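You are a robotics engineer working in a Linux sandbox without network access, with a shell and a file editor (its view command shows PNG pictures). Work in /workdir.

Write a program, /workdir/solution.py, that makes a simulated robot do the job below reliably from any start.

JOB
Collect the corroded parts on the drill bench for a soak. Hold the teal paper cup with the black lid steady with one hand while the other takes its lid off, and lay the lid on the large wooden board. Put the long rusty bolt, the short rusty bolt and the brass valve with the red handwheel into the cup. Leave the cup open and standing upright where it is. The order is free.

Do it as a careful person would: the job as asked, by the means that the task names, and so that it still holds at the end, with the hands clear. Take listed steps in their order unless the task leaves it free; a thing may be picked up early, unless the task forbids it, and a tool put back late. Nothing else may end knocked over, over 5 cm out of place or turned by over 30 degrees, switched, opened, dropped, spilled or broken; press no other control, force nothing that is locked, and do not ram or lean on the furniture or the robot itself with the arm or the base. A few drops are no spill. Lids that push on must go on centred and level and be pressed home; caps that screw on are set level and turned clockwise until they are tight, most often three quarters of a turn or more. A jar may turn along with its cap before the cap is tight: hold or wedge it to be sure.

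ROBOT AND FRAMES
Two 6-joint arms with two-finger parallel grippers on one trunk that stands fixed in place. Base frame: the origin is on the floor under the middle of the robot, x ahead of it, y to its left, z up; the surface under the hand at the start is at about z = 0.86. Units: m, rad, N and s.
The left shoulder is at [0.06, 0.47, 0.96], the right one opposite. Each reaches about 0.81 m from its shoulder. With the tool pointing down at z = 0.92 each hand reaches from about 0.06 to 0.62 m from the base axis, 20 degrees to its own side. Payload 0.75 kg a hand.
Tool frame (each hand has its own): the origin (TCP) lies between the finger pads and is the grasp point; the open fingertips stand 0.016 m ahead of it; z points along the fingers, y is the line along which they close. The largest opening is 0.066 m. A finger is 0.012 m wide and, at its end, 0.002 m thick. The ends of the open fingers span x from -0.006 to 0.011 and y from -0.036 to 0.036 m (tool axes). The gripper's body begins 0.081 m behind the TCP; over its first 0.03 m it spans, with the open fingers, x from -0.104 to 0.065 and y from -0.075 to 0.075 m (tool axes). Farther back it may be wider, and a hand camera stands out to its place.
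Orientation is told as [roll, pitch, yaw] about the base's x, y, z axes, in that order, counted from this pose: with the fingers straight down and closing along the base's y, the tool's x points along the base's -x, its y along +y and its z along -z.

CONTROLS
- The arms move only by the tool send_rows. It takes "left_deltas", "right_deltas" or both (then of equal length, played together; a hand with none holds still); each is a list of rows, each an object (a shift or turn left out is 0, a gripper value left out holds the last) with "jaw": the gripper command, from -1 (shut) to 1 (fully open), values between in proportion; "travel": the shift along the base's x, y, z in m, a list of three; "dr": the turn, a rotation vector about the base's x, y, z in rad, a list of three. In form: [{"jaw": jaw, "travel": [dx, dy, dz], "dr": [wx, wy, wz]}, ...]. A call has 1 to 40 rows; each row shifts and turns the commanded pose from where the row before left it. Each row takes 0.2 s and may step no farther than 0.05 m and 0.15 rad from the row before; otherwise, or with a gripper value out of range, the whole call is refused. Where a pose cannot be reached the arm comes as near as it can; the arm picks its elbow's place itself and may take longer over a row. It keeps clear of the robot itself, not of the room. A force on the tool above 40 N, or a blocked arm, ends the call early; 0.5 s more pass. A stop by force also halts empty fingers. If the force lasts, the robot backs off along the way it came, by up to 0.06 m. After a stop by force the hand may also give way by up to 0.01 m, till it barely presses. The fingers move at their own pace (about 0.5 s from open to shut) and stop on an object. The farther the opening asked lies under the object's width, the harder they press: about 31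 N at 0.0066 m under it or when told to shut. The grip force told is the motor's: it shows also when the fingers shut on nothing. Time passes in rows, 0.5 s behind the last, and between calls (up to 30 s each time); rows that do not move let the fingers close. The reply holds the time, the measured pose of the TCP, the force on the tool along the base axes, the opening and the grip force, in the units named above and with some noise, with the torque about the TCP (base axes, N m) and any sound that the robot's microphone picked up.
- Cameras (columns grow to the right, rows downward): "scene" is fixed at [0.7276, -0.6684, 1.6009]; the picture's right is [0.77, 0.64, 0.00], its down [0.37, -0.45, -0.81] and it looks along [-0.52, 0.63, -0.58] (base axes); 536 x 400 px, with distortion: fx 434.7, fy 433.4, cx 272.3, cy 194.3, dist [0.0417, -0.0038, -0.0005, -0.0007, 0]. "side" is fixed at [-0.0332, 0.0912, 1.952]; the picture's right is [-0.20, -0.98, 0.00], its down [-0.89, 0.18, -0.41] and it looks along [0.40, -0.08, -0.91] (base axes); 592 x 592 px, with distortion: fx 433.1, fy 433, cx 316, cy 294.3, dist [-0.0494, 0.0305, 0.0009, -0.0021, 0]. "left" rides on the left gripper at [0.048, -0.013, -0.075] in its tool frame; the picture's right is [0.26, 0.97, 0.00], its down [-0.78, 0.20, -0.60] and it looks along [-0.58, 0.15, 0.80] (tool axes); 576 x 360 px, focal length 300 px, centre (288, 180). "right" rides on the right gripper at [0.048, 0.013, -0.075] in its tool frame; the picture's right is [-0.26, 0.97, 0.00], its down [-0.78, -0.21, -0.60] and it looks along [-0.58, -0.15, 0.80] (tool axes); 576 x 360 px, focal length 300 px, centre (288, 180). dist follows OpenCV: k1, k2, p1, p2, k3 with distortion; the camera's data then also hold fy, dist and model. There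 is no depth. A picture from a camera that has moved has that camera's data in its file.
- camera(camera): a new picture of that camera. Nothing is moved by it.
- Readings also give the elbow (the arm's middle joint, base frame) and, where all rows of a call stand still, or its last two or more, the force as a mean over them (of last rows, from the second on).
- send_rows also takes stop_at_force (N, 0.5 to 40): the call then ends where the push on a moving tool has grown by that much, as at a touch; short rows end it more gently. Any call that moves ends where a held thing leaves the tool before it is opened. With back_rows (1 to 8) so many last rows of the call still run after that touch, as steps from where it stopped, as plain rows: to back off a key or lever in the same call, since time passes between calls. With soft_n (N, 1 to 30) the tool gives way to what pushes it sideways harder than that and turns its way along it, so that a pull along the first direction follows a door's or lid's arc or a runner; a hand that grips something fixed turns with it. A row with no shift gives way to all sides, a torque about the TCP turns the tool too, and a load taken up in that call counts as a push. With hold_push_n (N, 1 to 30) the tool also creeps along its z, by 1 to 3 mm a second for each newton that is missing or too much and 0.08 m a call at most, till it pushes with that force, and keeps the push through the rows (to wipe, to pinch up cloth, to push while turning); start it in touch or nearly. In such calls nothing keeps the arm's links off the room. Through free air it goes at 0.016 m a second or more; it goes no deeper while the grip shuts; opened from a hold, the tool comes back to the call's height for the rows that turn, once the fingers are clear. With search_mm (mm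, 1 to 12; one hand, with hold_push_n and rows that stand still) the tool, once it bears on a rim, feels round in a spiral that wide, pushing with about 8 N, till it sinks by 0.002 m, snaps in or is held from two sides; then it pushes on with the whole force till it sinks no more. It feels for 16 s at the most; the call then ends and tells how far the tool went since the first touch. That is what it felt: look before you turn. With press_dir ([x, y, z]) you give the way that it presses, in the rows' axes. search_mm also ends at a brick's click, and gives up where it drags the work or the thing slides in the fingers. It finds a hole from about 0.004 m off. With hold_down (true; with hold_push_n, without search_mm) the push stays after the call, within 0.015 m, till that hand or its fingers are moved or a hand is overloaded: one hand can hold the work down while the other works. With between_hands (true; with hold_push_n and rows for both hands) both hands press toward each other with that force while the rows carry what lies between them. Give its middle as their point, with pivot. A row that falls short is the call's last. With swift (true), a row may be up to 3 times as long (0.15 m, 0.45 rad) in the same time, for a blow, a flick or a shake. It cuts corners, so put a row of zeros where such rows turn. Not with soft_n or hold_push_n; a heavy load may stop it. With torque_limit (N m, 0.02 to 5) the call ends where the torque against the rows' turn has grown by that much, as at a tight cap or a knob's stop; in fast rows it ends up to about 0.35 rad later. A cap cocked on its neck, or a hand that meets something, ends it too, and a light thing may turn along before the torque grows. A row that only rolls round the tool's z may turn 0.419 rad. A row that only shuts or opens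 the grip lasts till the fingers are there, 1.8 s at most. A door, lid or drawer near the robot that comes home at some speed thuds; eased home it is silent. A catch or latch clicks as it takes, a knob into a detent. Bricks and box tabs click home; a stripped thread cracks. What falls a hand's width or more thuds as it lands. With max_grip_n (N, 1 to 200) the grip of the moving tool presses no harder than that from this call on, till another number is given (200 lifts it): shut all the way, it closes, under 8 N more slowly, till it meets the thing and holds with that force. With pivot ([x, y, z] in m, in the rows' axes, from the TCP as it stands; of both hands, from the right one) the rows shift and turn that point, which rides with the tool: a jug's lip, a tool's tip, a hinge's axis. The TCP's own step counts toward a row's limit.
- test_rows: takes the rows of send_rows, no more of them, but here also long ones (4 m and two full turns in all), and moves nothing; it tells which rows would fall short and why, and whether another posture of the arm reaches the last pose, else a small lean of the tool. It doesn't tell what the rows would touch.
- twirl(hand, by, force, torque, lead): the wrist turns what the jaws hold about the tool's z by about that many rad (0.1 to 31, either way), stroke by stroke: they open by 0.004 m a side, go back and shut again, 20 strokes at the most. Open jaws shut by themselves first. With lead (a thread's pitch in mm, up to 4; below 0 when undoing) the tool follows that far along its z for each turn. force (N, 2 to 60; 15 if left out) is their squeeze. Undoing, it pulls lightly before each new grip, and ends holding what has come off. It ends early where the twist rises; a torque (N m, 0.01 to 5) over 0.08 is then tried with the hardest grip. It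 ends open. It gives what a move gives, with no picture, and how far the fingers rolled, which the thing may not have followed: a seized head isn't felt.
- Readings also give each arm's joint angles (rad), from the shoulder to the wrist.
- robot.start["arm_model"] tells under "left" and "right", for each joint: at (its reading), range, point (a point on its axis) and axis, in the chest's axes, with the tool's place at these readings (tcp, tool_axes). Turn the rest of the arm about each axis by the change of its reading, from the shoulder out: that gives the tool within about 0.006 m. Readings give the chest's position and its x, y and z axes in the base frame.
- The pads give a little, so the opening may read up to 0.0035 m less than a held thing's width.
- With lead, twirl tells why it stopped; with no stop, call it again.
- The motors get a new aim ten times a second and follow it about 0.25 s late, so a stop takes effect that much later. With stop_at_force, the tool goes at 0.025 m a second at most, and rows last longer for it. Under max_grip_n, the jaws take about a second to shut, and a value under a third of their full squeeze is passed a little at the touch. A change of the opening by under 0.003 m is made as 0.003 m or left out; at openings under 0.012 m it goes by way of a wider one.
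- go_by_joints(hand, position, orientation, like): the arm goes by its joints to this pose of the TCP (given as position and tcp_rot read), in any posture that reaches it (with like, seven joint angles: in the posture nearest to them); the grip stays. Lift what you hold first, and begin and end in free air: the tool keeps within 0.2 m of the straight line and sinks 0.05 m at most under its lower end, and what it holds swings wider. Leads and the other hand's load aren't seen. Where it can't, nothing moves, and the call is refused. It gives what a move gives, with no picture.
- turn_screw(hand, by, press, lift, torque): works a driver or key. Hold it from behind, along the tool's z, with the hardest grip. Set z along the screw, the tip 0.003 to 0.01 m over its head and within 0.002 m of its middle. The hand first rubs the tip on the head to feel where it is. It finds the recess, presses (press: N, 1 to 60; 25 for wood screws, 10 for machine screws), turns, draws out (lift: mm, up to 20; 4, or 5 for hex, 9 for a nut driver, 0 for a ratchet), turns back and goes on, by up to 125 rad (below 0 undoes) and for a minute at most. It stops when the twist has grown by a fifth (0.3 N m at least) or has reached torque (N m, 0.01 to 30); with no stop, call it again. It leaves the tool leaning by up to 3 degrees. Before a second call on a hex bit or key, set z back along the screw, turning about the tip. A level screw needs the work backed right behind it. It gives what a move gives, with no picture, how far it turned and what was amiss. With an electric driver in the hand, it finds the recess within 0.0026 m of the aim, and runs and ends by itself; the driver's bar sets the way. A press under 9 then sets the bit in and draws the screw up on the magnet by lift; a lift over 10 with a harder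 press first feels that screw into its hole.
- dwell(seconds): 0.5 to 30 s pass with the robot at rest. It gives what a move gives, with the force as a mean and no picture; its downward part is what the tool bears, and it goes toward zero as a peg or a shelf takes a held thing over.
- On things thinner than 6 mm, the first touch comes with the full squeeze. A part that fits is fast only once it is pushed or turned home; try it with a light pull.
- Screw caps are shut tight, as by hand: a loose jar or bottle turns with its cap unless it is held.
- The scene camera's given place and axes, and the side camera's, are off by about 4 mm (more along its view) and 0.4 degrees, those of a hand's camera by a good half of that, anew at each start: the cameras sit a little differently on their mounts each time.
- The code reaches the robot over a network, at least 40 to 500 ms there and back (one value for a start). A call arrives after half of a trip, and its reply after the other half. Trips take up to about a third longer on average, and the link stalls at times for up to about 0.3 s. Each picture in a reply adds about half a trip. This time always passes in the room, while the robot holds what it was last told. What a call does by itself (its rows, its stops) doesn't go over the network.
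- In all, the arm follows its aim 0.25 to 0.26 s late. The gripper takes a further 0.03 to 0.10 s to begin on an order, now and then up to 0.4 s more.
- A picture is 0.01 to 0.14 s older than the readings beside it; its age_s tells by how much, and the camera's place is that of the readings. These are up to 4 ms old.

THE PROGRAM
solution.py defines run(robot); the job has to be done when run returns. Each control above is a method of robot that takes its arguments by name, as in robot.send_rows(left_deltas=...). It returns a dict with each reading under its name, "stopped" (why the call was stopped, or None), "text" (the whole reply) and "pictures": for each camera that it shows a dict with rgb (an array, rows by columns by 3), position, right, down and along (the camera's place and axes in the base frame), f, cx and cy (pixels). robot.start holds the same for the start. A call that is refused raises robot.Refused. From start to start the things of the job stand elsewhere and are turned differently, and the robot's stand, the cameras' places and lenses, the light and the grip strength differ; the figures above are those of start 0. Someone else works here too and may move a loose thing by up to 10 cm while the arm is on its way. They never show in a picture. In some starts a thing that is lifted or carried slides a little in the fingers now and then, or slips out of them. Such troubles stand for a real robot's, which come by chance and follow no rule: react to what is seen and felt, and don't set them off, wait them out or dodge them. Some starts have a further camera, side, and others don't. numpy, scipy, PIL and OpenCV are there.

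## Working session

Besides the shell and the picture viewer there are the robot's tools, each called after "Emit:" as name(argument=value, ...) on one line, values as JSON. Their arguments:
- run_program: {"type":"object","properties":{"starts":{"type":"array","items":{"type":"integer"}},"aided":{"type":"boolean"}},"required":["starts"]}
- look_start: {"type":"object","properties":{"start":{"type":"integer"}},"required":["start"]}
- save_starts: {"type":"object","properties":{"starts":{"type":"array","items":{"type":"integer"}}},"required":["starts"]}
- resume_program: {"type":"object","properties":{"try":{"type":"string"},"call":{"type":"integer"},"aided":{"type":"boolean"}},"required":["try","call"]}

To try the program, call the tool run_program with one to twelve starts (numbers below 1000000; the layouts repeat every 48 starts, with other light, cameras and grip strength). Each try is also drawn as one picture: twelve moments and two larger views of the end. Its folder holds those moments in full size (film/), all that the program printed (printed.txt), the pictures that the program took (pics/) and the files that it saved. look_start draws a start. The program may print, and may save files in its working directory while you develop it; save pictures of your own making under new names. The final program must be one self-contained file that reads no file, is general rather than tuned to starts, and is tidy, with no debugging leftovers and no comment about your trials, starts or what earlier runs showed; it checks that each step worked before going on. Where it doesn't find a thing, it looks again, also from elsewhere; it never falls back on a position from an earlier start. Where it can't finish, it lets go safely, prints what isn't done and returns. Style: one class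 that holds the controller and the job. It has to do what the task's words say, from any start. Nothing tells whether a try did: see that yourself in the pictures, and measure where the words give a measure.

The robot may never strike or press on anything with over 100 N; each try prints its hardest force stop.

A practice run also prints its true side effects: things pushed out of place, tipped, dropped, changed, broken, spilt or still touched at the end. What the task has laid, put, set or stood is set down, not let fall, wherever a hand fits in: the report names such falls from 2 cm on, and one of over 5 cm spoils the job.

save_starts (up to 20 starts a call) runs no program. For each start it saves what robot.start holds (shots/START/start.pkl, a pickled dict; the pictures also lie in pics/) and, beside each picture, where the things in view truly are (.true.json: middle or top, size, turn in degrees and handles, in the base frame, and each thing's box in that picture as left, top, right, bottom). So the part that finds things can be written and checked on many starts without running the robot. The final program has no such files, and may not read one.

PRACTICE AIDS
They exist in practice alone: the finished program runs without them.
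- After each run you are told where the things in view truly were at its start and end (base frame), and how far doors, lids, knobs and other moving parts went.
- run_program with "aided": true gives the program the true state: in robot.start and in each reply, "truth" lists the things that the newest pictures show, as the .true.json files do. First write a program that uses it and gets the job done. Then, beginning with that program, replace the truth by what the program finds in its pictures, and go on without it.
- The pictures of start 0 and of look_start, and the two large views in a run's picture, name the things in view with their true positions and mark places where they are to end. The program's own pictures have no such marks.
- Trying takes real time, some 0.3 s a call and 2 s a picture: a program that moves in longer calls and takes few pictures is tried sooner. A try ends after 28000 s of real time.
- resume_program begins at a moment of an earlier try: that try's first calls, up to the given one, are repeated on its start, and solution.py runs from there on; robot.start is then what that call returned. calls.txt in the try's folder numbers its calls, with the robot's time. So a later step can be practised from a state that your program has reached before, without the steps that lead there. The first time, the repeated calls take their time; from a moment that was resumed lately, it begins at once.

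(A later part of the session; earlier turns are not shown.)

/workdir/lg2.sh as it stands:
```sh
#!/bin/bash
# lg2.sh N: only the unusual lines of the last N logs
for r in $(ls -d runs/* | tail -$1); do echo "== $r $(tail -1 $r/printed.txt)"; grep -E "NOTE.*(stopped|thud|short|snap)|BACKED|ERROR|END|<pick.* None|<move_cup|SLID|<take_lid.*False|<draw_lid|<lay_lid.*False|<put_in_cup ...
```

```bash
cd /workdir && sed -n 1,300p src/e_job.py
```

```text
    # --------------------------------------------------------------------------------- the cup

    def cup_grip(self, heading, back=0.0, up=0.0, place=None):
        """The left hand's pose about the cup's foot, the only place narrow enough for the fingers."""
        foot = np.r_[self.cup[:2] if place is None else place, CUP_GRIP_HEIGHT + up]
        return foot - level(heading) * (CUP_LEAD + back), tool_axes(heading, 0.47)

    def see_cup(self, hand):
        """Sights the cup from where the hand is, else from elsewhere; tells whether it stood as thought."""
        before, view = self.cup, self.look(hand)
        if self.sight_cup(view):
            return norm(self.cup[:2] - before[:2]) < 0.015
        rough, share = fit_cup_outline(view, before, [0.03, 0.03, 0.003, 0.01, 0.01])
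        if share > 0.6 and norm(rough[:2] - before[:2]) < 0.005:
            return True
        self.find_cup([self.look(camera) for camera in self.cameras])
        self.calibrate(hand, 1)
        return False

    def look_into_cup(self):
        return self.look_at(on_cup(self.cup, 0, CUP_RIM / 2, 0), 0.24, plumb=True)

    def cup_is_open(self):
        view = self.look_into_cup()
        return view is not None and np.mean((view.cold & (view.light < -0.25))[through_mouth(view, self.cup)[0]]) < 0.25

    def cup_stays(self, hand):
        """Looks by the fixed cameras whether the cup has been moved, and if so sights it with a free hand."""
        views = [self.look(camera) for camera in self.cameras]
        fits = [fit_cup_outline(view, self.cup, [0.04, 0.04, 0.002, 0.005, 0.005]) for view in views]
        moved = [norm(cup[:2] - self.cup[:2]) > 0.025 for cup, share in fits if share > 0.5]
        if not (moved and all(moved)):
            return True
        self.find_cup(views)
        self.calibrate(hand, 1)
        self.rest(hand)
        return False

    def hold_cup(self):
        """Grips the cup so that the fingers close along the line on which the right hand will push."""
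        for _ in range(0 if self.cup_held else 6):
            self.open("left")
            outward = heading_of(self.cup[:3] - SHOULDER["left"])
            best = self.cup_heading or heading_of(self.cup[:3] - SHOULDER["right"]) - np.pi / 2
            stations = (0.09, 0.05), (0.06, 0.004), (0, 0)
            options = [SimpleNamespace(heading=heading, cost=0.3 * abs(heading - outward) + abs(heading - best),
                                       poses=[self.cup_grip(heading, *station) for station in stations])
                       for heading in outward + np.arange(-0.9, 1.3, 0.1)]
            grip = self.begin("left", self.plan("left", options, self.world("left", ("cup", "bench")), 0.004))
            if grip is None:
                self.rest("right")
                continue
            for back, up, within in ((0.06, 0.004, 0.003), (0.03, 0, 0.0012), (-0.002, 0, 0.002)):
                if not self.see_cup("left"):
                    break
                self.glide("left", *self.cup_grip(grip.heading, back, up), step=0.005, within=within)
            else:
                self.cup_held = True
                if self.grip_cup():
                    break
        return self.cup_held

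    def grip_cup(self):
        """Shuts the left hand on the cup, which centres it between the fingers, and holds it down."""
        if self.close("left", CUP_GRIP) < 0.045 or not self.holds("left"):
            self.release_cup()
            return False
        self.seat_cup()
        place, axes = self.pose("left")
        self.state[CUP_STATE] = [*(place + CUP_LEAD * level(heading_of(axes[:, 2])))[:2], CUP_FOOT, 0, 0]
        self.doubt_cup(0.003, 0.02)
        return True

    def level_left(self, height):
        """Brings the left hand straight up or down to a height."""
        self.glide("left", np.r_[self.pose("left")[0][:2], height], step=0.003, within=0.0018)

    def seat_cup(self):
        """Lowers the left hand till the cup bears lightly on the bench."""
        self.level_left(np.clip(self.pose("left")[0][2] - 0.0025, CUP_GRIP_HEIGHT - 0.005, CUP_GRIP_HEIGHT))

    def regrip_cup(self):
        """Lets the cup settle on its foot and takes it again."""
        self.seat_cup()
        self.open("left")
        self.level_left(CUP_GRIP_HEIGHT - 0.001)
        return self.grip_cup()

    def release_cup(self):
        """Lets go of the cup and backs away low, where it is narrowest, till it is seen to stay behind."""
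        if not self.cup_held:
            return
        self.open("left")
        self.cup_held, self.cup_heading = False, heading_of(self.pose("left")[1][:, 2])
        back = -level(self.cup_heading)
        for low in (0.004, 0.007, 0.01):
            if self.pose("left")[0][2] > CUP_GRIP_HEIGHT - low:
                self.level_left(CUP_GRIP_HEIGHT - low)
            self.shift("left", 0.02 * back, 0.005)
            self.doubt_cup(0.01, 0.03)
            self.sight_cup(self.look("left"), [self.cup + np.r_[by * back, 0, 0] for by in (0, 0.007, 0.014, 0.02)])
            if (self.pose("left")[0] - self.cup[:3]) @ back > CUP_LEAD + 0.01:
                break
        self.shift("left", 0.04 * back + 0.004 * UP, 0.005)
        self.shift("left", 0.02 * back + 0.05 * UP)

    def move_cup(self, places):
        """Slides the held cup to the best of these places, or lifts it over what lies in the way."""
        heading, options = heading_of(self.pose("left")[1][:, 2]), []
        for place, lift, by in product(places, (0.002, 0.07), np.arange(-0.9, 0.91, 0.3)):
            crowded = sum(max(0.14 - norm(part.place - place), 0) for part in self.parts.values())
            poses = [self.cup_grip(heading, 0, lift), self.cup_grip(heading + by, 0, lift, place),
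                     self.cup_grip(heading + by, 0, 0, place), self.cup_grip(heading + by, 0.05, 0.004, place)]
            cost = 5 * norm(place - self.cup[:2]) + 10 * (lift + crowded) + 2 * abs(self.cup_turn + by)
            options.append(SimpleNamespace(by=by, poses=poses, cost=cost))
        world = self.world("left", ("bench",))
        world.load, world.cup = in_tool(cup_balls(self.cup), *self.pose("left")), self.cup - [0, 0, 1, 0, 0]
        plans = self.plan("left", options, world, 0.0, from_here=True)
        if not plans:
            return False
        self.cup_turn += plans[0].by
        arrived = all(self.glide("left", *pose, step=0.005, within=0.002) for pose in plans[0].poses[:3])
        return self.regrip_cup() and arrived

    def work_places(self):
        """Other places for the cup that both hands reach."""
        grid = MAP[::5, ::5, :2][self.wood[::5, ::5] < -0.06]
        reach, way = norm(grid - SHOULDER["right"][:2]), norm(grid - self.cup[:2])
        return grid[(reach > 0.64) & (reach < 0.715) & (grid[:, 0] > self.edge + 0.06) & (way > 0.02) & (way < 0.35)]

    def bring_cup_in_reach(self):
        """Moves the cup toward the right hand if that can't work over it where it stands."""
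        if norm(self.cup[:2] - SHOULDER["right"][:2]) < 0.725 and self.lid_plans():
            return True
        return self.move_cup(self.work_places()) and self.calibrate("right", 2)

    # --------------------------------------------------------------------------------- the lid

    def by_lid(self, way, radius, up, aside=0.0):
        """The open right hand's pose with its lower fingertip at a radius and a height from the rim's middle."""
        axes = cup_axes(self.cup) @ tool_axes(way.heading, LID_DIP, way.roll)
        tip = on_cup(self.cup, way.heading + np.pi, CUP_RIM + up, radius) + aside * axes[:, 0]
        return tip - TIP * axes[:, 2] + WIDE / 2 * axes[:, 1] * np.sign(axes[2, 1]), axes

    def lid_plans(self):
        """Ways to come at the lid's near edge, square to the line along which the left hand holds."""
        outward = heading_of(self.cup[:3] - SHOULDER["right"])
        holding = self.pose("left")[1][:, 2]
        options = [SimpleNamespace(heading=heading, roll=roll)
                   for heading in outward + np.arange(-0.6, 0.61, 0.1) for roll in (np.pi / 2, -np.pi / 2)]
        for way in options:
            way.cost = 0.5 * abs(way.heading - outward) + abs(level(way.heading) @ holding)
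            way.poses = [self.by_lid(way, 0.1, -0.009, 0.025), self.by_lid(way, 0.042, -0.007),
                         self.by_lid(way, 0.025, -0.004), self.by_lid(way, 0.05, 0.035)]
        return self.plan("right", options, self.world("right", ("cup", "lid"), WIDE))

    def face_lid(self, plans):
        """Brings the open right hand before the lid's edge; returns its way, or None."""
        self.open("right")
        way = self.begin("right", plans)
        return way if way and self.see_cup("right") else None

    def prise_lid(self, plans, press):
        """Raises the lid's edge on the lower fingertip, by closing the grip, and slides that finger under it."""
        way = self.face_lid(plans)
        if way is None:
            return False
        self.glide("right", *self.by_lid(way, 0.057, -0.009), step=0.01, within=0.0015)
        self.glide("right", *self.by_lid(way, 0.0437 - press, -0.006), step=0.004, within=0.0012)
        for opening in np.arange(0.058, 0.02, -0.004):
            self.open("right", opening)
            if self.lid_loose:
                self.open("right", max(opening - 0.008, 0.024))
                break
        for by, up in ((0.005, 0.002), (0.007, 0.001), (0.016, 0.002)):
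            if self.lid_loose:
                self.shift("right", by * level(way.heading) + up * UP, 0.002)
        if not self.lid_loose:
            self.glide("right", *self.by_lid(way, 0.09, -0.009), step=0.01)
        return self.lid_loose

    def draw_lid(self, end, heading):
        """Presses lightly on the middle of the loose lid and draws it to a place at its height."""
        stroke = np.linspace(self.lid, end, 7) + 0.015 * UP
        tips = [self.lid + 0.04 * UP, self.lid + 0.021 * UP, *stroke, end + 0.075 * UP]
        options = []
        for by, dip, roll in product((0, -0.3, 0.3), (0.4, 0.7), (np.pi / 2, -np.pi / 2)):
            axes = tool_axes(heading + by, dip, roll)
            poses = [(tip - TIP * axes[:, 2], axes) for tip in tips]
            options.append(SimpleNamespace(cost=abs(by) + 2 * dip, poses=poses))
        self.close("right", 10)
        plan = self.begin("right", self.plan("right", options, self.world("right", ("cup", "lid", "bench")), 0.004))
        for i, pose in enumerate(plan.poses if plan else ()):
            self.glide("right", *pose, step=0.004, within=0.002 if i < 2 else None)
        self.open("right")

    def reach_under_lid(self, plans):
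        """Brings a lid that lies loose on the rim to jut over its near side, and gets the lower finger under it."""
        rim = on_cup(self.cup, 0, CUP_RIM, 0)
        end, self.lid = rim - LID_JUT * level(plans[0].heading), None
        for _ in range(4):
            view = self.lid_loose and self.look_at(rim, 0.26)
            lid = find_lid(view, rim) if view else None
            if lid is None or norm(lid - rim) > 0.05:
                continue
            self.lid = lid
            if norm(lid - end) < 0.008:
                way = self.face_lid(plans)
                return way and all(self.glide("right", *self.by_lid(way, radius, -0.009), step=0.006, within=0.002)
                                   for radius in (0.085, 0.05))
            self.draw_lid(end, plans[0].heading)
        return False

    def take_lid(self, press):
        """Gets the lower finger under the lid's edge and lifts the lid off in the grip."""
        plans = self.lid_plans()
        if not (plans and (self.reach_under_lid(plans) if self.lid_loose else self.prise_lid(plans, press))):
            return False
        self.close("right", 10)
        self.shift("right", 0.04 * UP - 0.01 * level(plans[0].heading), 0.005)
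        if not self.holds_lid():
            self.shift("right", 0.03 * UP)
            self.open("right")
            self.lid = on_cup(self.cup, 0, CUP_RIM, 0)
            return False
        self.load["right"] = lid_balls(LID_LEAD * UP, np.eye(3)[:, [0, 2, 1]])
        self.lid, self.cup_height = None, CUP_RIM
        return True

    def holds_lid(self):
        return self.holds("right") and 0.011 < self.opening("right") < 0.022

    def lay_plans(self, room, height):
        """Ways to lay the lid at a height, well inside a region of the map, and to draw the finger from under it."""
        options, upper = [], np.sign(self.pose("right")[1][2, 1])
        spots = sorted(MAP[::3, ::3][room[::3, ::3] > LID_RADIUS], key=lambda spot: norm(spot - SHOULDER["right"]))
        for spot, by, dip in product(spots[:12] + spots[12::1 + len(spots) // 40],
                                     (0, 0.17, -0.17, 0.35, -0.35, 0.6, -0.6, 0.9, -0.9), (0.45, 0.55, 0.7)):
            spot = np.r_[spot[:2], height]
            heading = heading_of(spot - SHOULDER["right"]) + by
            both = [tool_axes(heading, dip, roll) for roll in (np.pi / 2, -np.pi / 2)]
            axes = max(both, key=lambda axes: upper * axes[2, 1])
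            edge = spot + (LID_RADIUS + 0.005) * level(heading) + 0.003 * UP
            place = edge - (LID_LEAD + LID_RADIUS) * axes[:, 2] + 0.008 * upper * axes[:, 1]
            back = place - 0.07 * level(heading)
            options.append(SimpleNamespace(
                spot=spot, cost=0.3 * abs(by) + 3 * dip + norm(spot - SHOULDER["right"]) - 40 * map_value(room, spot),
                poses=[(place + 0.06 * UP, axes), (place, axes), (back, axes), (back + 0.06 * UP, axes)]))
        return self.plan("right", options, self.world("right", ("bench", "load"), WIDE), 0.004)

    def lay_lid(self, height):
        """Sets the lid's far edge down and lowers its near edge on the opening finger."""
        plan = self.begin("right", self.lay_plans(self.board if height == BOARD_TOP else self.bare_bench(), height))
        if plan is None or not (self.board_stays() and self.holds_lid()):
            return False
        self.glide("right", plan.poses[1][0] + 0.012 * UP, plan.poses[1][1], step=0.01, within=0.002)
        self.glide("right", *plan.poses[1], step=0.004)
        for opening in (0.025, 0.04, 0.055, WIDE):
            self.open("right", opening)
        self.load["right"], self.lid = None, plan.spot
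        for pose in plan.poses[2:]:
            self.glide("right", *pose, step=0.005)
        return True

    def lid_on_board(self):
        """Looks for the laid lid and draws it in if it juts over the board's edge; tells whether it lies on it."""
        spot, inside = self.lid, 0.0
        for _ in range(0 if spot is None else 4):
            view = self.look_at(self.lid)
            lid = view and find_lid(view, self.lid)
            if lid is not None:
                self.lid, inside = lid, map_value(self.board, lid)
                if not 0 < inside < LID_RADIUS:
                    break
                self.draw_lid(spot, heading_of(lid - SHOULDER["right"]))
        return inside > LID_RADIUS / 2

    def open_cup(self):
        """Takes the lid off the held cup and lays it down; tells whether the cup is open."""
        if not self.hold_cup():
            return False
        self.cup_home = self.cup[:2]
        for press in (0, 0.001, 0.002, 0.001, 0.003, 0.002, 0.004, 0.005):
            if (self.lid_loose or self.bring_cup_in_reach()) and self.take_lid(press):
                return self.free_from_lid()
            if self.lid_loose and self.lid is None and self.cup_is_open():
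                self.cup_height = CUP_RIM
                return True
            if not (self.lid_loose or self.regrip_cup() or self.hold_cup()):
                break
        return False

    def free_from_lid(self):
        """Lays a held lid on the board, or else on the bench; tells whether the hand is free of it."""
        for height in 4 * [BOARD_TOP] + 2 * [TABLE]:
            if self.holds_lid():
                self.lay_lid(height)
        if not self.holds_lid():
            self.load["right"] = None
```

```bash
cd /workdir && sed -n 300,560p src/e_job.py; cat src/z_run.py
```

```text
            self.load["right"] = None
        return self.load["right"] is None

    def bare_bench(self):
        """How far each cell of the map lies inside the free part of the bench."""
        things = [self.cup[:2]] + [part.place for part in self.parts.values()]
        return np.min([-self.wood, 0.2 - np.abs(MAP[..., 0] - self.edge - 0.22), 0.3 - np.abs(MAP[..., 1] + 0.15)]
                      + [norm(MAP[..., :2] - place) - 0.06 for place in things], axis=0)

    # ------------------------------------------------------------------------------- the parts

    def part_grip(self, part, grip, back=0.0):
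        """The pose that grips a part near one end, the fingers tilted toward its other end."""
        shape, end = PARTS[part.name], level(part.heading + grip.end)
        axes = turn(grip.lean * end) @ tool_axes(part.heading + grip.end + np.pi, np.pi / 2 - grip.tilt, grip.roll)
        point = part_pose(part)[0] + shape.grip * end
        fingers = np.vstack([finger_points(grip.wide, side) for side in (1, -1)]) @ axes.T
        depth = min((point[2] - part.support - grip.spare + fingers[:, 2].min()) / -axes[2, 2], -shape.lead)
        inward = unit(([self.edge + 0.2, 0.2 * SIDE[grip.hand], 0] - point) * [1, 1, 0])
        return point + (depth - back) * axes[:, 2] + 0.4 * max(back - 0.03, 0) * inward, axes

    def hold_of(self, part, grip):
        """A gripped part's origin and axes in the tool frame."""
        (place, axes), (origin, own_axes) = self.part_grip(part, grip), part_pose(part)
        return (origin - place) @ axes, axes.T @ own_axes

    def pick_plans(self, hand, part):
        """The best grips of a part that also suit for the cup; a bolt goes head first, lest it hang on a finger."""
        options, is_bolt = [], part.name != "valve"
        missed = [old for old in self.missed if old.name == part.name]
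        # The fingertips stay a little higher after a miss, and where one could catch on the bench's edge.
        spare = 0.001 * min(len(missed) + (part.place[0] < self.edge + 0.05), 2)
        tilts, leans = (0, 0.25, 0.5, 0.75), (0, -0.17, 0.17, -0.35, 0.35)
        for end, roll, tilt, lean in product((0, np.pi), (0, np.pi), tilts, leans):
            if is_bolt or tilt > 0:
                grip = SimpleNamespace(hand=hand, name=part.name, end=end, roll=roll, tilt=tilt, lean=lean,
                                       spare=spare, wide=PARTS[part.name].wide - 0.03 * abs(lean))
                tried = sum((hand, end) == (old.hand, old.end) and abs(tilt - old.tilt) < 0.2 for old in missed)
                grip.cost = 0.8 * (is_bolt and end == 0) + abs(tilt - 0.3) + 4 * abs(lean) + 0.1 * roll + 0.5 * tried
                grip.poses = [self.part_grip(part, grip, back) for back in (0.09, 0.03, 0)]
                grip.hold = self.hold_of(part, grip)
                options.append(grip)
        plans = self.plan(hand, options, self.world(hand, ("bench", part.name), PARTS[part.name].wide), 0.004, 12)
        return list(islice((plan for plan in plans if self.drop_plans(plan, 1)), 4))

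    def drop_plans(self, grip, keep=4):
        """Ways to lower a held part, upright and free end first, as far into the cup as the fingers get.

        The valve goes down the middle to the bottom, and the bolts into the gaps on either side of its stem.
        """
        load, down = placed_balls(grip.name, *grip.hold), -np.cos(grip.end) * grip.hold[1][:, 0]
        mouth, spot = on_cup(self.cup, 0, CUP_RIM, 0), about_z(self.wheel) @ PARTS[grip.name].spot
        outward, opening = heading_of(mouth - SHOULDER[grip.hand]), PARTS[grip.name].wide
        fingers = np.vstack([np.linspace(points[:-4], points[4:], 6).reshape(-1, 3)
                             for points in (finger_points(opening, 1), finger_points(opening, -1))])
        options = []
        for by, slant in product(np.arange(-1.2, 1.21, 0.2), (0, 0.1, -0.1, 0.2, -0.2)):
            axes = tool_axes(outward + by, np.arcsin(down[2]) + slant, np.pi * (down[0] < 0))
            balls = load[:, :3] @ axes.T
            middle, radius = least_circle(balls, load[:, 3])
            aside = spot * min((0.033 - radius) / (norm(spot) + 1e-9), 1) - middle
            ends = fingers @ axes.T + aside
            low = (0.008 - ends[norm(ends[:, :2]) > 0.035, 2]).max()
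            place = mouth + aside + low * UP
            above = place + (0.02 - low - (balls[:, 2] - load[:, 3]).min()) * UP
            away = place + 0.003 * UP - 0.04 * axes[:, 2]
            if radius < 0.039:
                options.append(SimpleNamespace(cost=0.5 * abs(by) + 6 * abs(slant) + 100 * max(radius - 0.033, 0),
                                               poses=[(above, axes), (place, axes), (away, axes)]))
        return self.plan(grip.hand, options, self.world(grip.hand, ("cup", "load"), opening), 0.004, keep)

    def pick(self, hand, name):
        """Takes a part from the bench; returns its grip, or None if it has moved or isn't held."""
        planned = self.parts[name]
        self.grip = grip = self.begin(hand, self.pick_plans(hand, planned))
        if grip is None:
            return None
        self.open(hand, grip.wide)
        for back, step in ((0.03, 0.01), (0, 0.004)):
            self.notice(self.look(hand))
            part = self.parts.get(name)
            stays = part and norm(part.place - planned.place) < 0.012 and np.cos(part.heading - planned.heading) > 0.97
            if not (stays and self.glide(hand, *self.part_grip(part, grip, back), step=step, within=0.0015)):
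                self.missed += [grip] * bool(stays)
                self.glide(hand, *grip.poses[0])
                return None
        narrowest, widest = PARTS[name].held
        self.relax(hand)
        gripped = narrowest < self.close(hand) < widest
        if not (gripped and self.holds(hand)):
            self.missed.append(grip)
            self.open(hand, grip.wide)
        grip.poses = [self.part_grip(part, grip, back) for back in (0.09, 0.03, 0)]
        for pose in grip.poses[1::-1]:
            self.glide(hand, *pose, step=0.008)
        del self.parts[name]
        if not (gripped and self.holds(hand)):
            return None
        grip.hold = self.hold_of(part, grip)
        self.load[hand] = placed_balls(name, *grip.hold)
        return grip

    def hold_stays(self, grip):
        """Looks how the held part sits in the fingers; tells whether that is much as it was thought."""
        before, (place, axes) = self.load[grip.hand], self.pose(grip.hand)
        grip.hold = fit_hold(self.look(grip.hand), grip.name, grip.hold, place, axes)
        self.load[grip.hand] = placed_balls(grip.name, *grip.hold)
        moved = (self.load[grip.hand] - before)[:, :3] @ axes.T
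        return norm(moved * [1, 1, 0.3]).max() < (0.004 if grip.name == "valve" else 0.008)

    def put_in_cup(self, grip):
        """Lowers the held part into the cup and lets go of it there; tells whether it did."""
        hand = grip.hand
        for _ in range(5):
            plan = self.begin(hand, self.drop_plans(grip))
            if plan is None:
                break
            above, inside, away = plan.poses
            self.glide(hand, *above, step=0.01, within=0.002)
            if not self.holds(hand):
                break
            if not (self.hold_stays(grip) and (self.cup_held or self.cup_stays(OTHER[hand]))):
                continue
            self.glide(hand, *inside, step=0.006, within=0.004)
            if self.is_at(hand, inside[0], 0.01) and self.holds(hand):
                self.open(hand, PARTS[grip.name].wide)
                if grip.name == "valve":
                    self.wheel = heading_of(inside[1] @ grip.hold[1][:, 2])
                self.glide(hand, *away, step=0.006)
                return True
            self.glide(hand, *above, step=0.01)
        return False

    def free_from_part(self):
        """Sets a part that is still held down where it was taken; tells whether the hand is free of it."""
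        grip = self.grip
        if grip is None:
            return True
        hand = grip.hand
        if self.holds(hand) and (self.swing(hand, grip.first) or self.rest(hand) and self.swing(hand, grip.first)):
            for pose in grip.poses:
                self.glide(hand, *pose, step=0.008, within=0.003)
            if self.is_at(hand, grip.poses[-1][0], 0.02):
                self.open(hand, grip.wide)
            self.glide(hand, *grip.poses[0])
        if not self.holds(hand):
            self.grip = self.load[hand] = None
            self.open(hand)
        return self.grip is None

    def lies_in_cup(self, name):
        """Looks down into the cup, by either hand if need be, for a part beside those that are in it already."""
        bolts = sum(other != "valve" and (other == name or other not in self.wanted) for other in PARTS)
        for _ in range(4):
            view = self.look_into_cup()
            valves_seen, bolts_seen = count_in_cup(view, self.cup) if view else (0, 0)
            if valves_seen if name == "valve" else bolts_seen >= bolts:
                return True
            self.release_cup()
            self.rest("right")
        return False

    def hand_for(self, part):
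        """The hand to take a part: the right while the left steadies the cup, else either.

        If neither can, the cup is moved out of the way and the part has to be looked at again.
        """
        if self.pick_plans("right", part):
            return "right"
        self.release_cup()
        for hand in ("right", "left"):
            self.rest(OTHER[hand])
            if self.pick_plans(hand, part):
                self.calibrate(hand, 1)
                return hand
        if norm(part.place - self.cup[:2]) < 0.13 and self.hold_cup():
            self.move_cup(self.work_places())
        part.near = False
        return None

    def collect(self, name):
        """Finds a part and puts it into the cup; tells whether it is seen there."""
        place = None
        for _ in range(6):
            if not (name in self.parts and self.parts[name].near or self.survey([name], place)):
                return self.lies_in_cup(name)
            place, hand = self.parts[name].place, self.hand_for(self.parts[name])
            put = hand and self.pick(hand, name) and self.put_in_cup(self.grip)
            if not self.free_from_part():
                break
            if put and self.lies_in_cup(name):
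                return True
        return False

    def fill_cup(self):
        """Collects the parts in turn; each that fails gets another turn after the others."""
        self.regrip_cup()
        self.calibrate("right", 1)
        for name in 2 * list(PARTS):
            if name in self.wanted and self.free_from_part() and self.attempt(self.collect, name):
                self.wanted.remove(name)

    # --------------------------------------------------------------------------------- the job

    def prepare(self):
        """Finds the cup and the drill, calibrates both arms and surveys the bench."""
        views = [self.look(camera, self.reading["pictures"][camera]) for camera in self.cameras + list(SIDE)]
        for swing in (0, 0.5, 0.9, None):
            self.find_drill()
            if self.find_cup(views):
                break
            if swing is None:
                return False
            for hand in SIDE:
                self.swing(hand, REST - [swing * SIDE[hand], 0, 0, 0, 0, 0])
            views = [self.look(camera) for camera in self.cameras + list(SIDE)]
        for hand in SIDE:
            self.find_drill()
            if not self.calibrate(hand, 4):
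                return False
            self.calibrate_camera(hand)
            self.rest("left")
        self.find_drill()
        for view in views[:len(self.cameras)]:
            self.notice(view)
        self.survey(self.wanted)
        return self.find_board()

    def leave_cup(self):
        """Stands the cup back if it had to be moved and clears the hands; tells whether it stands as it stood."""
        self.rest("right")
        for _ in range(0 if self.cup_home is None else 2):
            if norm(self.cup[:2] - self.cup_home) > 0.015 and self.hold_cup():
                self.move_cup([self.cup_home])
            self.release_cup()
        seen = self.cup_home is not None and (self.sight_cup(self.look("left")) or self.calibrate("left", 1))
        self.rest("left")
        return seen and norm(self.cup[3:]) < 0.1 and norm(self.cup[:2] - self.cup_home) < 0.03

    def attempt(self, step, *arguments):
        """Runs a step; an error ends that step alone, so that the hands still let go safely."""
        try:
            return step(*arguments)
        except Exception as error:
            print(f"{step.__name__} was cut short: {error!r}")
            return False

    def work(self):
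        is_open = self.attempt(self.prepare) and self.attempt(self.open_cup)
        lid_laid = is_open and self.attempt(self.lid_on_board)
        if is_open:
            self.attempt(self.fill_cup)
        hands_free = self.attempt(self.free_from_part) and self.attempt(self.free_from_lid)
        steps = {"opening the cup": is_open, "laying the lid on the board": lid_laid,
                 **{f"putting the {name} into the cup": name not in self.wanted for name in PARTS},
                 "leaving the cup upright in its place": self.attempt(self.leave_cup), "freeing the hands": hands_free}
        undone = [step for step, done in steps.items() if not done]
        print("Not done, or not seen to be: " + "; ".join(undone) if undone else "The job is done.")


def run(robot):
    SoakJob(robot).work()
```

```bash
cd /workdir && cat src/b_vision.py; grep -n "self.views" src/*.py
```

```text
# ------------------------------------------------------------------------------------ pictures

def make_view(picture):
    left, _, right = np.linalg.svd(np.array([picture["right"], picture["down"], picture["along"]], float).T)
    rgb = np.asarray(picture["rgb"], np.float32)
    fx, fy = picture["f"], picture.get("fy", picture["f"])
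    lens = [[fx, 0, picture["cx"] - 0.5], [0, fy, picture["cy"] - 0.5], [0, 0, 1]]
    return SimpleNamespace(rgb=rgb, place=np.array(picture["position"], float), axes=left @ right,
                           lens=np.array(lens, float), dist=np.array(picture.get("dist", np.zeros(5)), float),
                           hidden=np.zeros(rgb.shape[:2], np.uint8), hand=None, read_q=None, squash=0 * UP, edge=0.0)


def project(view, points):
    local = (points - view.place) @ view.axes
    x, y = np.moveaxis(local[..., :2] / np.maximum(local[..., 2:], 1e-3), -1, 0)
    k1, k2, p1, p2, k3 = view.dist
    r = np.minimum(x * x + y * y, 2.0)
    gain = 1 + r * (k1 + r * (k2 + r * k3))
    bent = np.stack([x * gain + 2 * p1 * x * y + p2 * (r + 2 * x * x),
                     y * gain + 2 * p2 * x * y + p1 * (r + 2 * y * y)], -1)
    return np.clip(bent * np.diag(view.lens)[:2] + view.lens[:2, 2], -5000, 5000)


def depth_in(view, points):
    return (points - view.place) @ view.axes[:, 2]


def in_picture(view, point):
    pixel = project(view, point)
    return depth_in(view, point) > 0.05 and np.all((pixel > 0) & (pixel < view.hidden.shape[::-1]))


def rays(view, pixels):
    flat = cv2.undistortPoints(np.array(pixels, float).reshape(-1, 1, 2), view.lens, view.dist)[:, 0]
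    return unit(np.c_[flat, np.ones(len(flat))] @ view.axes.T)


def at_height(view, pixels, height):
    """Where the rays of these pixels meet a level plane."""
    along = rays(view, pixels)
    return view.place + along * (height - view.place[2]) / along[:, 2:]


def sample(image, pixels, outside=0.0):
    return map_coordinates(image, [pixels[..., 1], pixels[..., 0]], order=1, cval=outside, output=np.float32)


def paint_hull(mask, pixels):
    cv2.fillConvexPoly(mask, cv2.convexHull(np.round(pixels).astype(np.int32).reshape(-1, 2)), 1)
    return mask


def paint_arm(view, balls):
    """Marks what an arm hides in a view."""
    balls = balls[depth_in(view, balls[:, :3]) > 0.03]
    sizes = (balls[:, 3] + 0.018) * view.lens[0, 0] / depth_in(view, balls[:, :3])
    for middle, size in zip(project(view, balls[:, :3]), sizes):
        cv2.circle(view.hidden, (int(middle[0]), int(middle[1])), int(size), 1, -1)


def grown(mask, pixels):
    return cv2.dilate(mask.astype(np.uint8), np.ones((2 * pixels + 1,) * 2, np.uint8)) > 0


def finger_edge_shifts(view):
    """How far each end of the four finger edges lies from its nominal place (px; nan if unclear)."""
    brightness = view.rgb.max(2)[:, ::-SIDE[view.hand]] + 25
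    along, across = np.linspace(0, 1, 30), np.arange(-22, 22.1, 0.25)
    shifts = np.full((len(FINGER_EDGES), 2), np.nan)
    for i, (first, last, side) in enumerate(FINGER_EDGES):
        line = np.linspace(first[:2], last[:2], len(along))
        outward = side * unit(line[-1] - line[0]) @ [[0, 1], [-1, 0]]
        profile = sample(brightness, line[:, None] + across[:, None] * outward, 255)
        rise = profile[:, 8:] / profile[:, :-8]
        clear = rise.max(1) > 1.65
        if clear.sum() < 20:
            continue
        near = np.abs(np.arange(len(across) - 1) - rise.argmax(1)[:, None] - 4) < 12
        weight = np.maximum(np.diff(profile), 0) ** 2 * near + 1e-9
        found = weight @ (across[:-1] + 0.125) / weight.sum(1)
        fit = np.polyfit(along[clear], found[clear], 1)
        if np.std((found - np.polyval(fit, along))[clear]) < 0.4:
            shifts[i] = np.polyval(fit, [0, 1])
    return shifts.ravel()


def finger_edge_slopes(hand, focal=300.0):
    """How those shifts follow the camera's shift and turn on its mount."""
    rows = []
    for first, last, side in FINGER_EDGES:
        outward = side * unit(np.subtract(last, first)[:2]) @ [[0, 1], [-1, 0]]
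        for column, row, y in (first, last):
            ray = np.array([(column - 287.5) / focal, (row - 179.5) / focal, 1])
            depth = (y - CAMERA_PLACE[1]) / (CAMERA_AXES @ ray)[1]
            mirror = [-SIDE[hand], 1, 1]
            by_shift = -focal / depth * np.append(outward, -outward @ ray[:2]) * mirror
            rows.append(np.r_[by_shift, np.cross(ray * depth * mirror, by_shift)])
    return np.array(rows)


def bench_colours(view):
    """The colours of the well lit parts of the bench top in a view."""
    pixels = project(view, MAP[27:150:3, 25:350:3].reshape(-1, 3))
    colours = np.stack([sample(channel, pixels) for channel in cv2.split(view.rgb)], -1)
    colours = colours[(sample(view.hidden, pixels, 1) < 0.5) & (colours[:, 0] > 1.02 * colours[:, 2] + 5)]
    return colours[colours[:, 1] > 0.65 * np.percentile(colours[:, 1], 85)] if len(colours) else colours


def balance(view, bench):
    """Adds masks of colours to a view; they go by log ratios to the bench's colour."""
    red, light, blue = cv2.split(np.log(cv2.GaussianBlur(view.rgb, (0, 0), 0.7) / np.float32(bench) + 0.02))
    red, blue = red - light, blue - light
    warmth, hue = red - blue, red + blue
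    view.light, view.red, view.blue = light, red, blue
    view.teal = (red < -0.24) & (blue < -0.5 * red + 0.03) & (blue > -0.2)
    view.bench = (warmth < 0.15) & (light > -0.7) & ((warmth > -0.17) | (light > -0.1)) & ~view.teal
    view.wood = (warmth > 0.17) & (hue < 0.2) & ~view.teal
    view.cold = (warmth < -0.18) & ~view.teal
    view.grey = (warmth < 0.05) & ~view.bench & ~view.teal
    view.brown = (warmth > 0.12) & (hue > 0.03) & (red < 0.5)
    view.rust = view.brown & (light < -0.45)
    view.brass = (warmth > 0.1) & (light < -0.35) & (hue < 0.03) & ~view.teal
    view.wheel = (red > 0.45) & (hue > 0.4)


def cup_guesses(view):
    """Upright cups that would explain the teal patches on the bench, the largest first."""
    _, _, stats, middles = cv2.connectedComponentsWithStats(view.teal.astype(np.uint8))
    guesses = []
    for i in 1 + np.argsort(-stats[1:, 4]):
        x, y, z = at_height(view, middles[i], CUP_FOOT + 0.07)[0]
        area = stats[i, 4] * (norm([x, y, z] - view.place) / view.lens[0, 0]) ** 2
        if 0.15 < x < 0.8 and abs(y) < 0.7 and 0.0006 < area < 0.03 and stats[i, 4] > 60:
            guesses.append(np.array([x, y, CUP_FOOT, 0, 0]))
    return guesses[:3]


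def cup_outline(view, cup, count=40):
    """The teal wall's outline in a view: its pixels and their outward normals."""
    eye = np.linalg.solve(cup_frame(cup, view.squash), view.place - cup[:3])
    facing = heading_of(eye)
    half = np.arccos(min((CUP_RADIUS + CUP_FLARE * eye[2]) / norm(eye[:2]), 0.999))
    share, ones = (np.arange(count) + 0.5) / count, np.ones(count)
    angle = facing + half * np.r_[-ones, 0.9 * (2 * share - 1), ones, 0.85 * (1 - 2 * share)]
    height = CUP_WALL * np.r_[0.94 * share[::-1], 0 * ones, 0.94 * share, ones]
    pixels = project(view, on_cup(cup, angle, height, squash=view.squash))
    along = np.gradient(pixels.reshape(4, count, 2), axis=1).reshape(-1, 2)
    return pixels, unit(along) @ [[0, 1], [-1, 0]]


def teal_border(view, near):
    """The border of the teal patches in a region, as far as nothing in front of them cuts it."""
    _, labels = cv2.connectedComponents(view.teal.astype(np.uint8))
    counts = np.bincount(labels[near & view.teal], minlength=2)
    if counts.max() < 40:
        return np.zeros((0, 2))
    patch = np.isin(labels, np.flatnonzero(counts > 0.08 * counts.max())).astype(np.uint8)
    border = np.vstack(cv2.findContours(patch, cv2.RETR_EXTERNAL, cv2.CHAIN_APPROX_NONE)[0])[:, 0]
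    unsure = np.pad(view.hidden[3:-3, 3:-3], 3, constant_values=1) > 0
    dented = ~grown(paint_hull(np.zeros_like(patch), border) == 0, 2)
    green, mask = view.rgb[..., 1], patch.astype(np.float32)
    outer = cv2.blur(green * (1 - mask), (5, 5)) / (cv2.blur(1 - mask, (5, 5)) + 1e-6)
    inner = cv2.blur(green * mask, (7, 7)) / (cv2.blur(mask, (7, 7)) + 1e-6)
    border = border[~(unsure | dented & (outer > 0.85 * inner))[border[:, 1], border[:, 0]]]
    return border[::1 + len(border) // 300].astype(float)


def fit_cup_outline(view, guess, doubt):
    """The cup whose outline fits the teal border, and the share of the border that it explains."""
    near = grown(paint_hull(np.zeros_like(view.hidden), cup_outline(view, guess)[0]), 15)
    border = teal_border(view, near)
    if len(border) < 30:
        return None, 0.0
    cup, stiffness = guess, np.diag(1 / np.square(doubt))
    for scale in np.geomspace(30, 0.8, 18):
        pixels, normals = cup_outline(view, cup)
        nearest = cKDTree(pixels).query(border)[1]
        miss = ((border - pixels[nearest]) * normals[nearest]).sum(1)
        jacobian = slope(lambda c: (cup_outline(view, c)[0] * normals).sum(1), cup)[nearest]
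        weighted = jacobian.T * 0.1 / (scale + miss ** 2 / scale) ** 2
        cup = cup + np.linalg.solve(weighted @ jacobian + stiffness, weighted @ miss - stiffness @ (cup - guess))
    return cup, np.mean(np.abs(miss) < 1.5)


def white_dots(view):
    """The middles of the whole, elliptic white dots on teal ground."""
    teal = view.teal
    count, labels, stats, _ = cv2.connectedComponentsWithStats((~teal).astype(np.uint8), connectivity=4)
    dots = []
    for i in range(1, count):
        x, y, width, height, area = stats[i]
        if not 12 <= area <= 1500 or min(x, y, teal.shape[1] - x - width, teal.shape[0] - y - height) < 4:
            continue
        window = np.s_[y - 3:y + height + 3, x - 3:x + width + 3]
        blob, red = labels[window] == i, view.rgb[window][..., 0]
        dark, bright = np.median(red[grown(blob, 3) & teal[window]]), np.percentile(red[blob], 80)
        if bright < 1.3 * dark + 5:
            continue
        m = cv2.moments(np.clip(2 * (red - dark) / (bright - dark) - 0.5, 0, 1) * grown(blob, 1))
        if m["m00"] > 5 and m["m00"] ** 2 > 0.9 * 4 * np.pi * np.sqrt(max(m["mu20"] * m["mu02"] - m["mu11"] ** 2, 0)):
            dots.append((x - 3 + m["m10"] / m["m00"], y - 3 + m["m01"] / m["m00"]))
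    return np.array(dots).reshape(-1, 2)


def fit_cup_dots(view, cup):
    """The cup's pose and its covariance from the printed dots, starting from a near pose."""
    dots = white_dots(view)
    if len(dots) < 6:
        return None
    flattened = 1.0
    for _ in range(3):
        to_cup = np.linalg.inv(cup_frame(cup, flattened * view.squash)).T
        eye, along = (view.place - cup[:3]) @ to_cup, rays(view, dots) @ to_cup
        radius = DOT_RADIUS + DOT_FLARE * eye[2]
        a = norm(along[:, :2]) ** 2 - (DOT_FLARE * along[:, 2]) ** 2
        b = along[:, :2] @ eye[:2] - DOT_FLARE * along[:, 2] * radius
        c = eye[:2] @ eye[:2] - radius ** 2
        hits = eye + along * ((-b - np.sqrt(np.maximum(b * b - a * c, 0))) / a)[:, None]
        row = np.abs(hits[:, 2:] - DOT_ROWS).argmin(1)
        sure = np.abs(hits[:, 2] - DOT_ROWS[row]) < 0.005
        phases = np.arange(0, 2 * np.pi, 0.02)
        match = np.exp(200 * (np.cos(heading_of(hits.T)[:, None] - DOT_ANGLES[row] - phases[:, None, None]) - 1))
        best = (match.max(2) @ sure).argmax()
        sure &= match[best].max(1) > 0.5
        if sure.sum() < 6:
            return None
        phase, angle, height = phases[best], DOT_ANGLES[row, match[best].argmax(1)][sure], DOT_ROWS[row[sure]]

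        def misses(x, start=cup):
            points = on_cup(x[:5], angle + x[5], height, DOT_RADIUS + DOT_FLARE * height, x[6] * view.squash)
            return np.r_[(project(view, points) - dots[sure]).ravel(), (x[:5] - start) * [10, 10, 10, 3, 3], x[6] - 1]

        fit = least_squares(misses, np.r_[cup, phase, flattened], x_scale=[1e-3] * 3 + [1e-2] * 3 + [0.1],
                            loss="cauchy", f_scale=0.4)
        cup, flattened = fit.x[:5], fit.x[6]
    if np.sum(norm(fit.fun[:-6].reshape(-1, 2)) < 0.8) < max(6, 0.7 * sure.sum()):
        return None
    return cup, 0.09 * np.linalg.inv(fit.jac.T @ fit.jac + 1e-6 * np.eye(7))[:5, :5]


src/d_controller.py:15:        self.views = []
src/d_controller.py:111:        self.views.append(view)
src/d_controller.py:402:        shifts = np.array([finger_edge_shifts(view) for view in self.views
src/d_controller.py:421:        evidence = sum(drill_evidence(self.past_cup(view)) for view in self.views if view.hand != "right")
src/d_controller.py:456:                stale = any(norm(view.place - eye) < 0.05 for view in self.views[-8:])
```

```bash
cd /workdir && W=200 ./lg2.sh 12; grep -h REACH runs/072_*/log.txt | cut -c1-330
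```

```text
== runs/072_start156 The job is done.
103 176 <take_lid(0) False lid[460,143,1030]y98t0
122 213 <draw_lid([432,97,1022],1.300270501367184) None lid[432,106,1030]y98t0
141 251 <draw_lid([432,97,1022],1.300270501367184) None lid[429,100,1030]y98t0
280 548 NOTE send_rows ['heard: thud']
296 580 BACKED z 21 lead 36
304 597 END [] cpu87 cup[437,125,941]y75t0 lid[548,-49,898]y82t0 valve[438,129,910]y88t85 long bolt[452,116,920]y67t90 short bolt[421,120,905]y67t90
== runs/072_start157 
140 227 <pick(right,valve) None valve[468,-328,888]y8t0
== runs/072_start158 The job is done.
147 233 NOTE send_rows stopped in row 2 (right hand): the held thing left []
147 233 <pick(right,valve) None valve[360,-205,888]y152t0
167 263 NOTE send_rows stopped in row 5 (right hand): the held thing left []
168 265 <pick(right,valve) None valve[357,-204,888]y150t0
197 322 SLID valve 12 dip 24.0 q [57. 68. 32.] F 11.0
289 496 BACKED z 20 lead 35
298 512 END [] cpu95 cup[322,169,941]y-47t0 lid[531,131,898]y-67t0 valve[323,172,910]y68t85 long bolt[335,157,920]y-3t90 short bolt[306,167,905]y-3t90
== runs/072_start159 
162 238 SLID valve 6 dip 16.0 q [55. 65. 33.] F 11.0
== runs/072_start160 
157 213 SLID valve 11 dip 23.0 q [90. 88. 32.] F 11.0
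== runs/072_start161 The job is done.
126 152 <survey(['valve', 'long bolt', 'short bolt']) False 
164 206 <move_cup(..) True lid[478,102,1032]y134t0
257 351 BACKED z 22 lead 38
401 591 <move_cup([array([0.5297, 0.3157])]) True lid[560,-62,898]y113t0
404 594 BACKED z 18 lead 40
413 611 END [] cpu101 cup[526,317,941]y131t0 lid[560,-62,898]y113t0 valve[527,320,910]y67t85 long bolt[539,305,920]y71t90 short bolt[509,317,905]y73t90
== runs/072_start162 The job is done.
237 403 BACKED z 19 lead 37
245 418 END [] cpu89 cup[383,-11,941]y168t0 lid[596,-42,898]y-178t0 valve[383,-7,910]y-102t85 long bolt[398,-19,920]y91t90 short bolt[367,-17,905]y84t90
== runs/072_start163 The job is done.
219 358 NOTE send_rows ['heard: thud']
236 388 BACKED z 23 lead 32
245 405 END [] cpu88 cup[332,42,941]y95t0 lid[603,6,898]y78t0 valve[332,45,910]y83t85 long bolt[350,47,920]y65t82 short bolt[315,37,905]y82t90
== runs/072_start164 
 85 117 <move_cup(..) True lid[455,122,1032]y-2t1
== runs/072_start165 The job is done.
187 280 NOTE send_rows ['heard: thud']
233 363 BACKED z 21 lead 36
240 377 END [] cpu88 cup[461,118,941]y144t0 lid[597,-94,898]y124t0 valve[463,120,910]y55t85 long bolt[478,108,920]y-141t90 short bolt[445,123,905]y48t90
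== runs/072_start166 
== runs/072_start167 The job is done.
153 246 SLID valve 7 dip 17.0 q [ 66. -106. -31.] F 15.0
199 335 NOTE send_rows ['heard: thud']
246 423 BACKED z 24 lead 36
254 439 END [] cpu87 cup[440,79,941]y-92t0 lid[605,-101,898]y-108t0 valve[440,82,910]y-105t85 long bolt[458,77,920]y-117t90 short bolt[423,76,905]y66t90
 30    48   REACH  row 7 (row 7: joint 6 at its end (1 is at the shoulder); short by 0.002 m and 0.157 rad) q [ 61.  32.  51.  43.   1. 139.] aim [ 68.  29.  52. 102. -28. 113.] rows 12
 32    50   REACH  row 1 (row 1: the arm can't take that pose from this posture; short by 0.004 m and 0.017 rad) q [ 61.  32.  51.  37.   0. 143.] aim [ 68.  29.  52. 102. -28. 113.] rows 8
```

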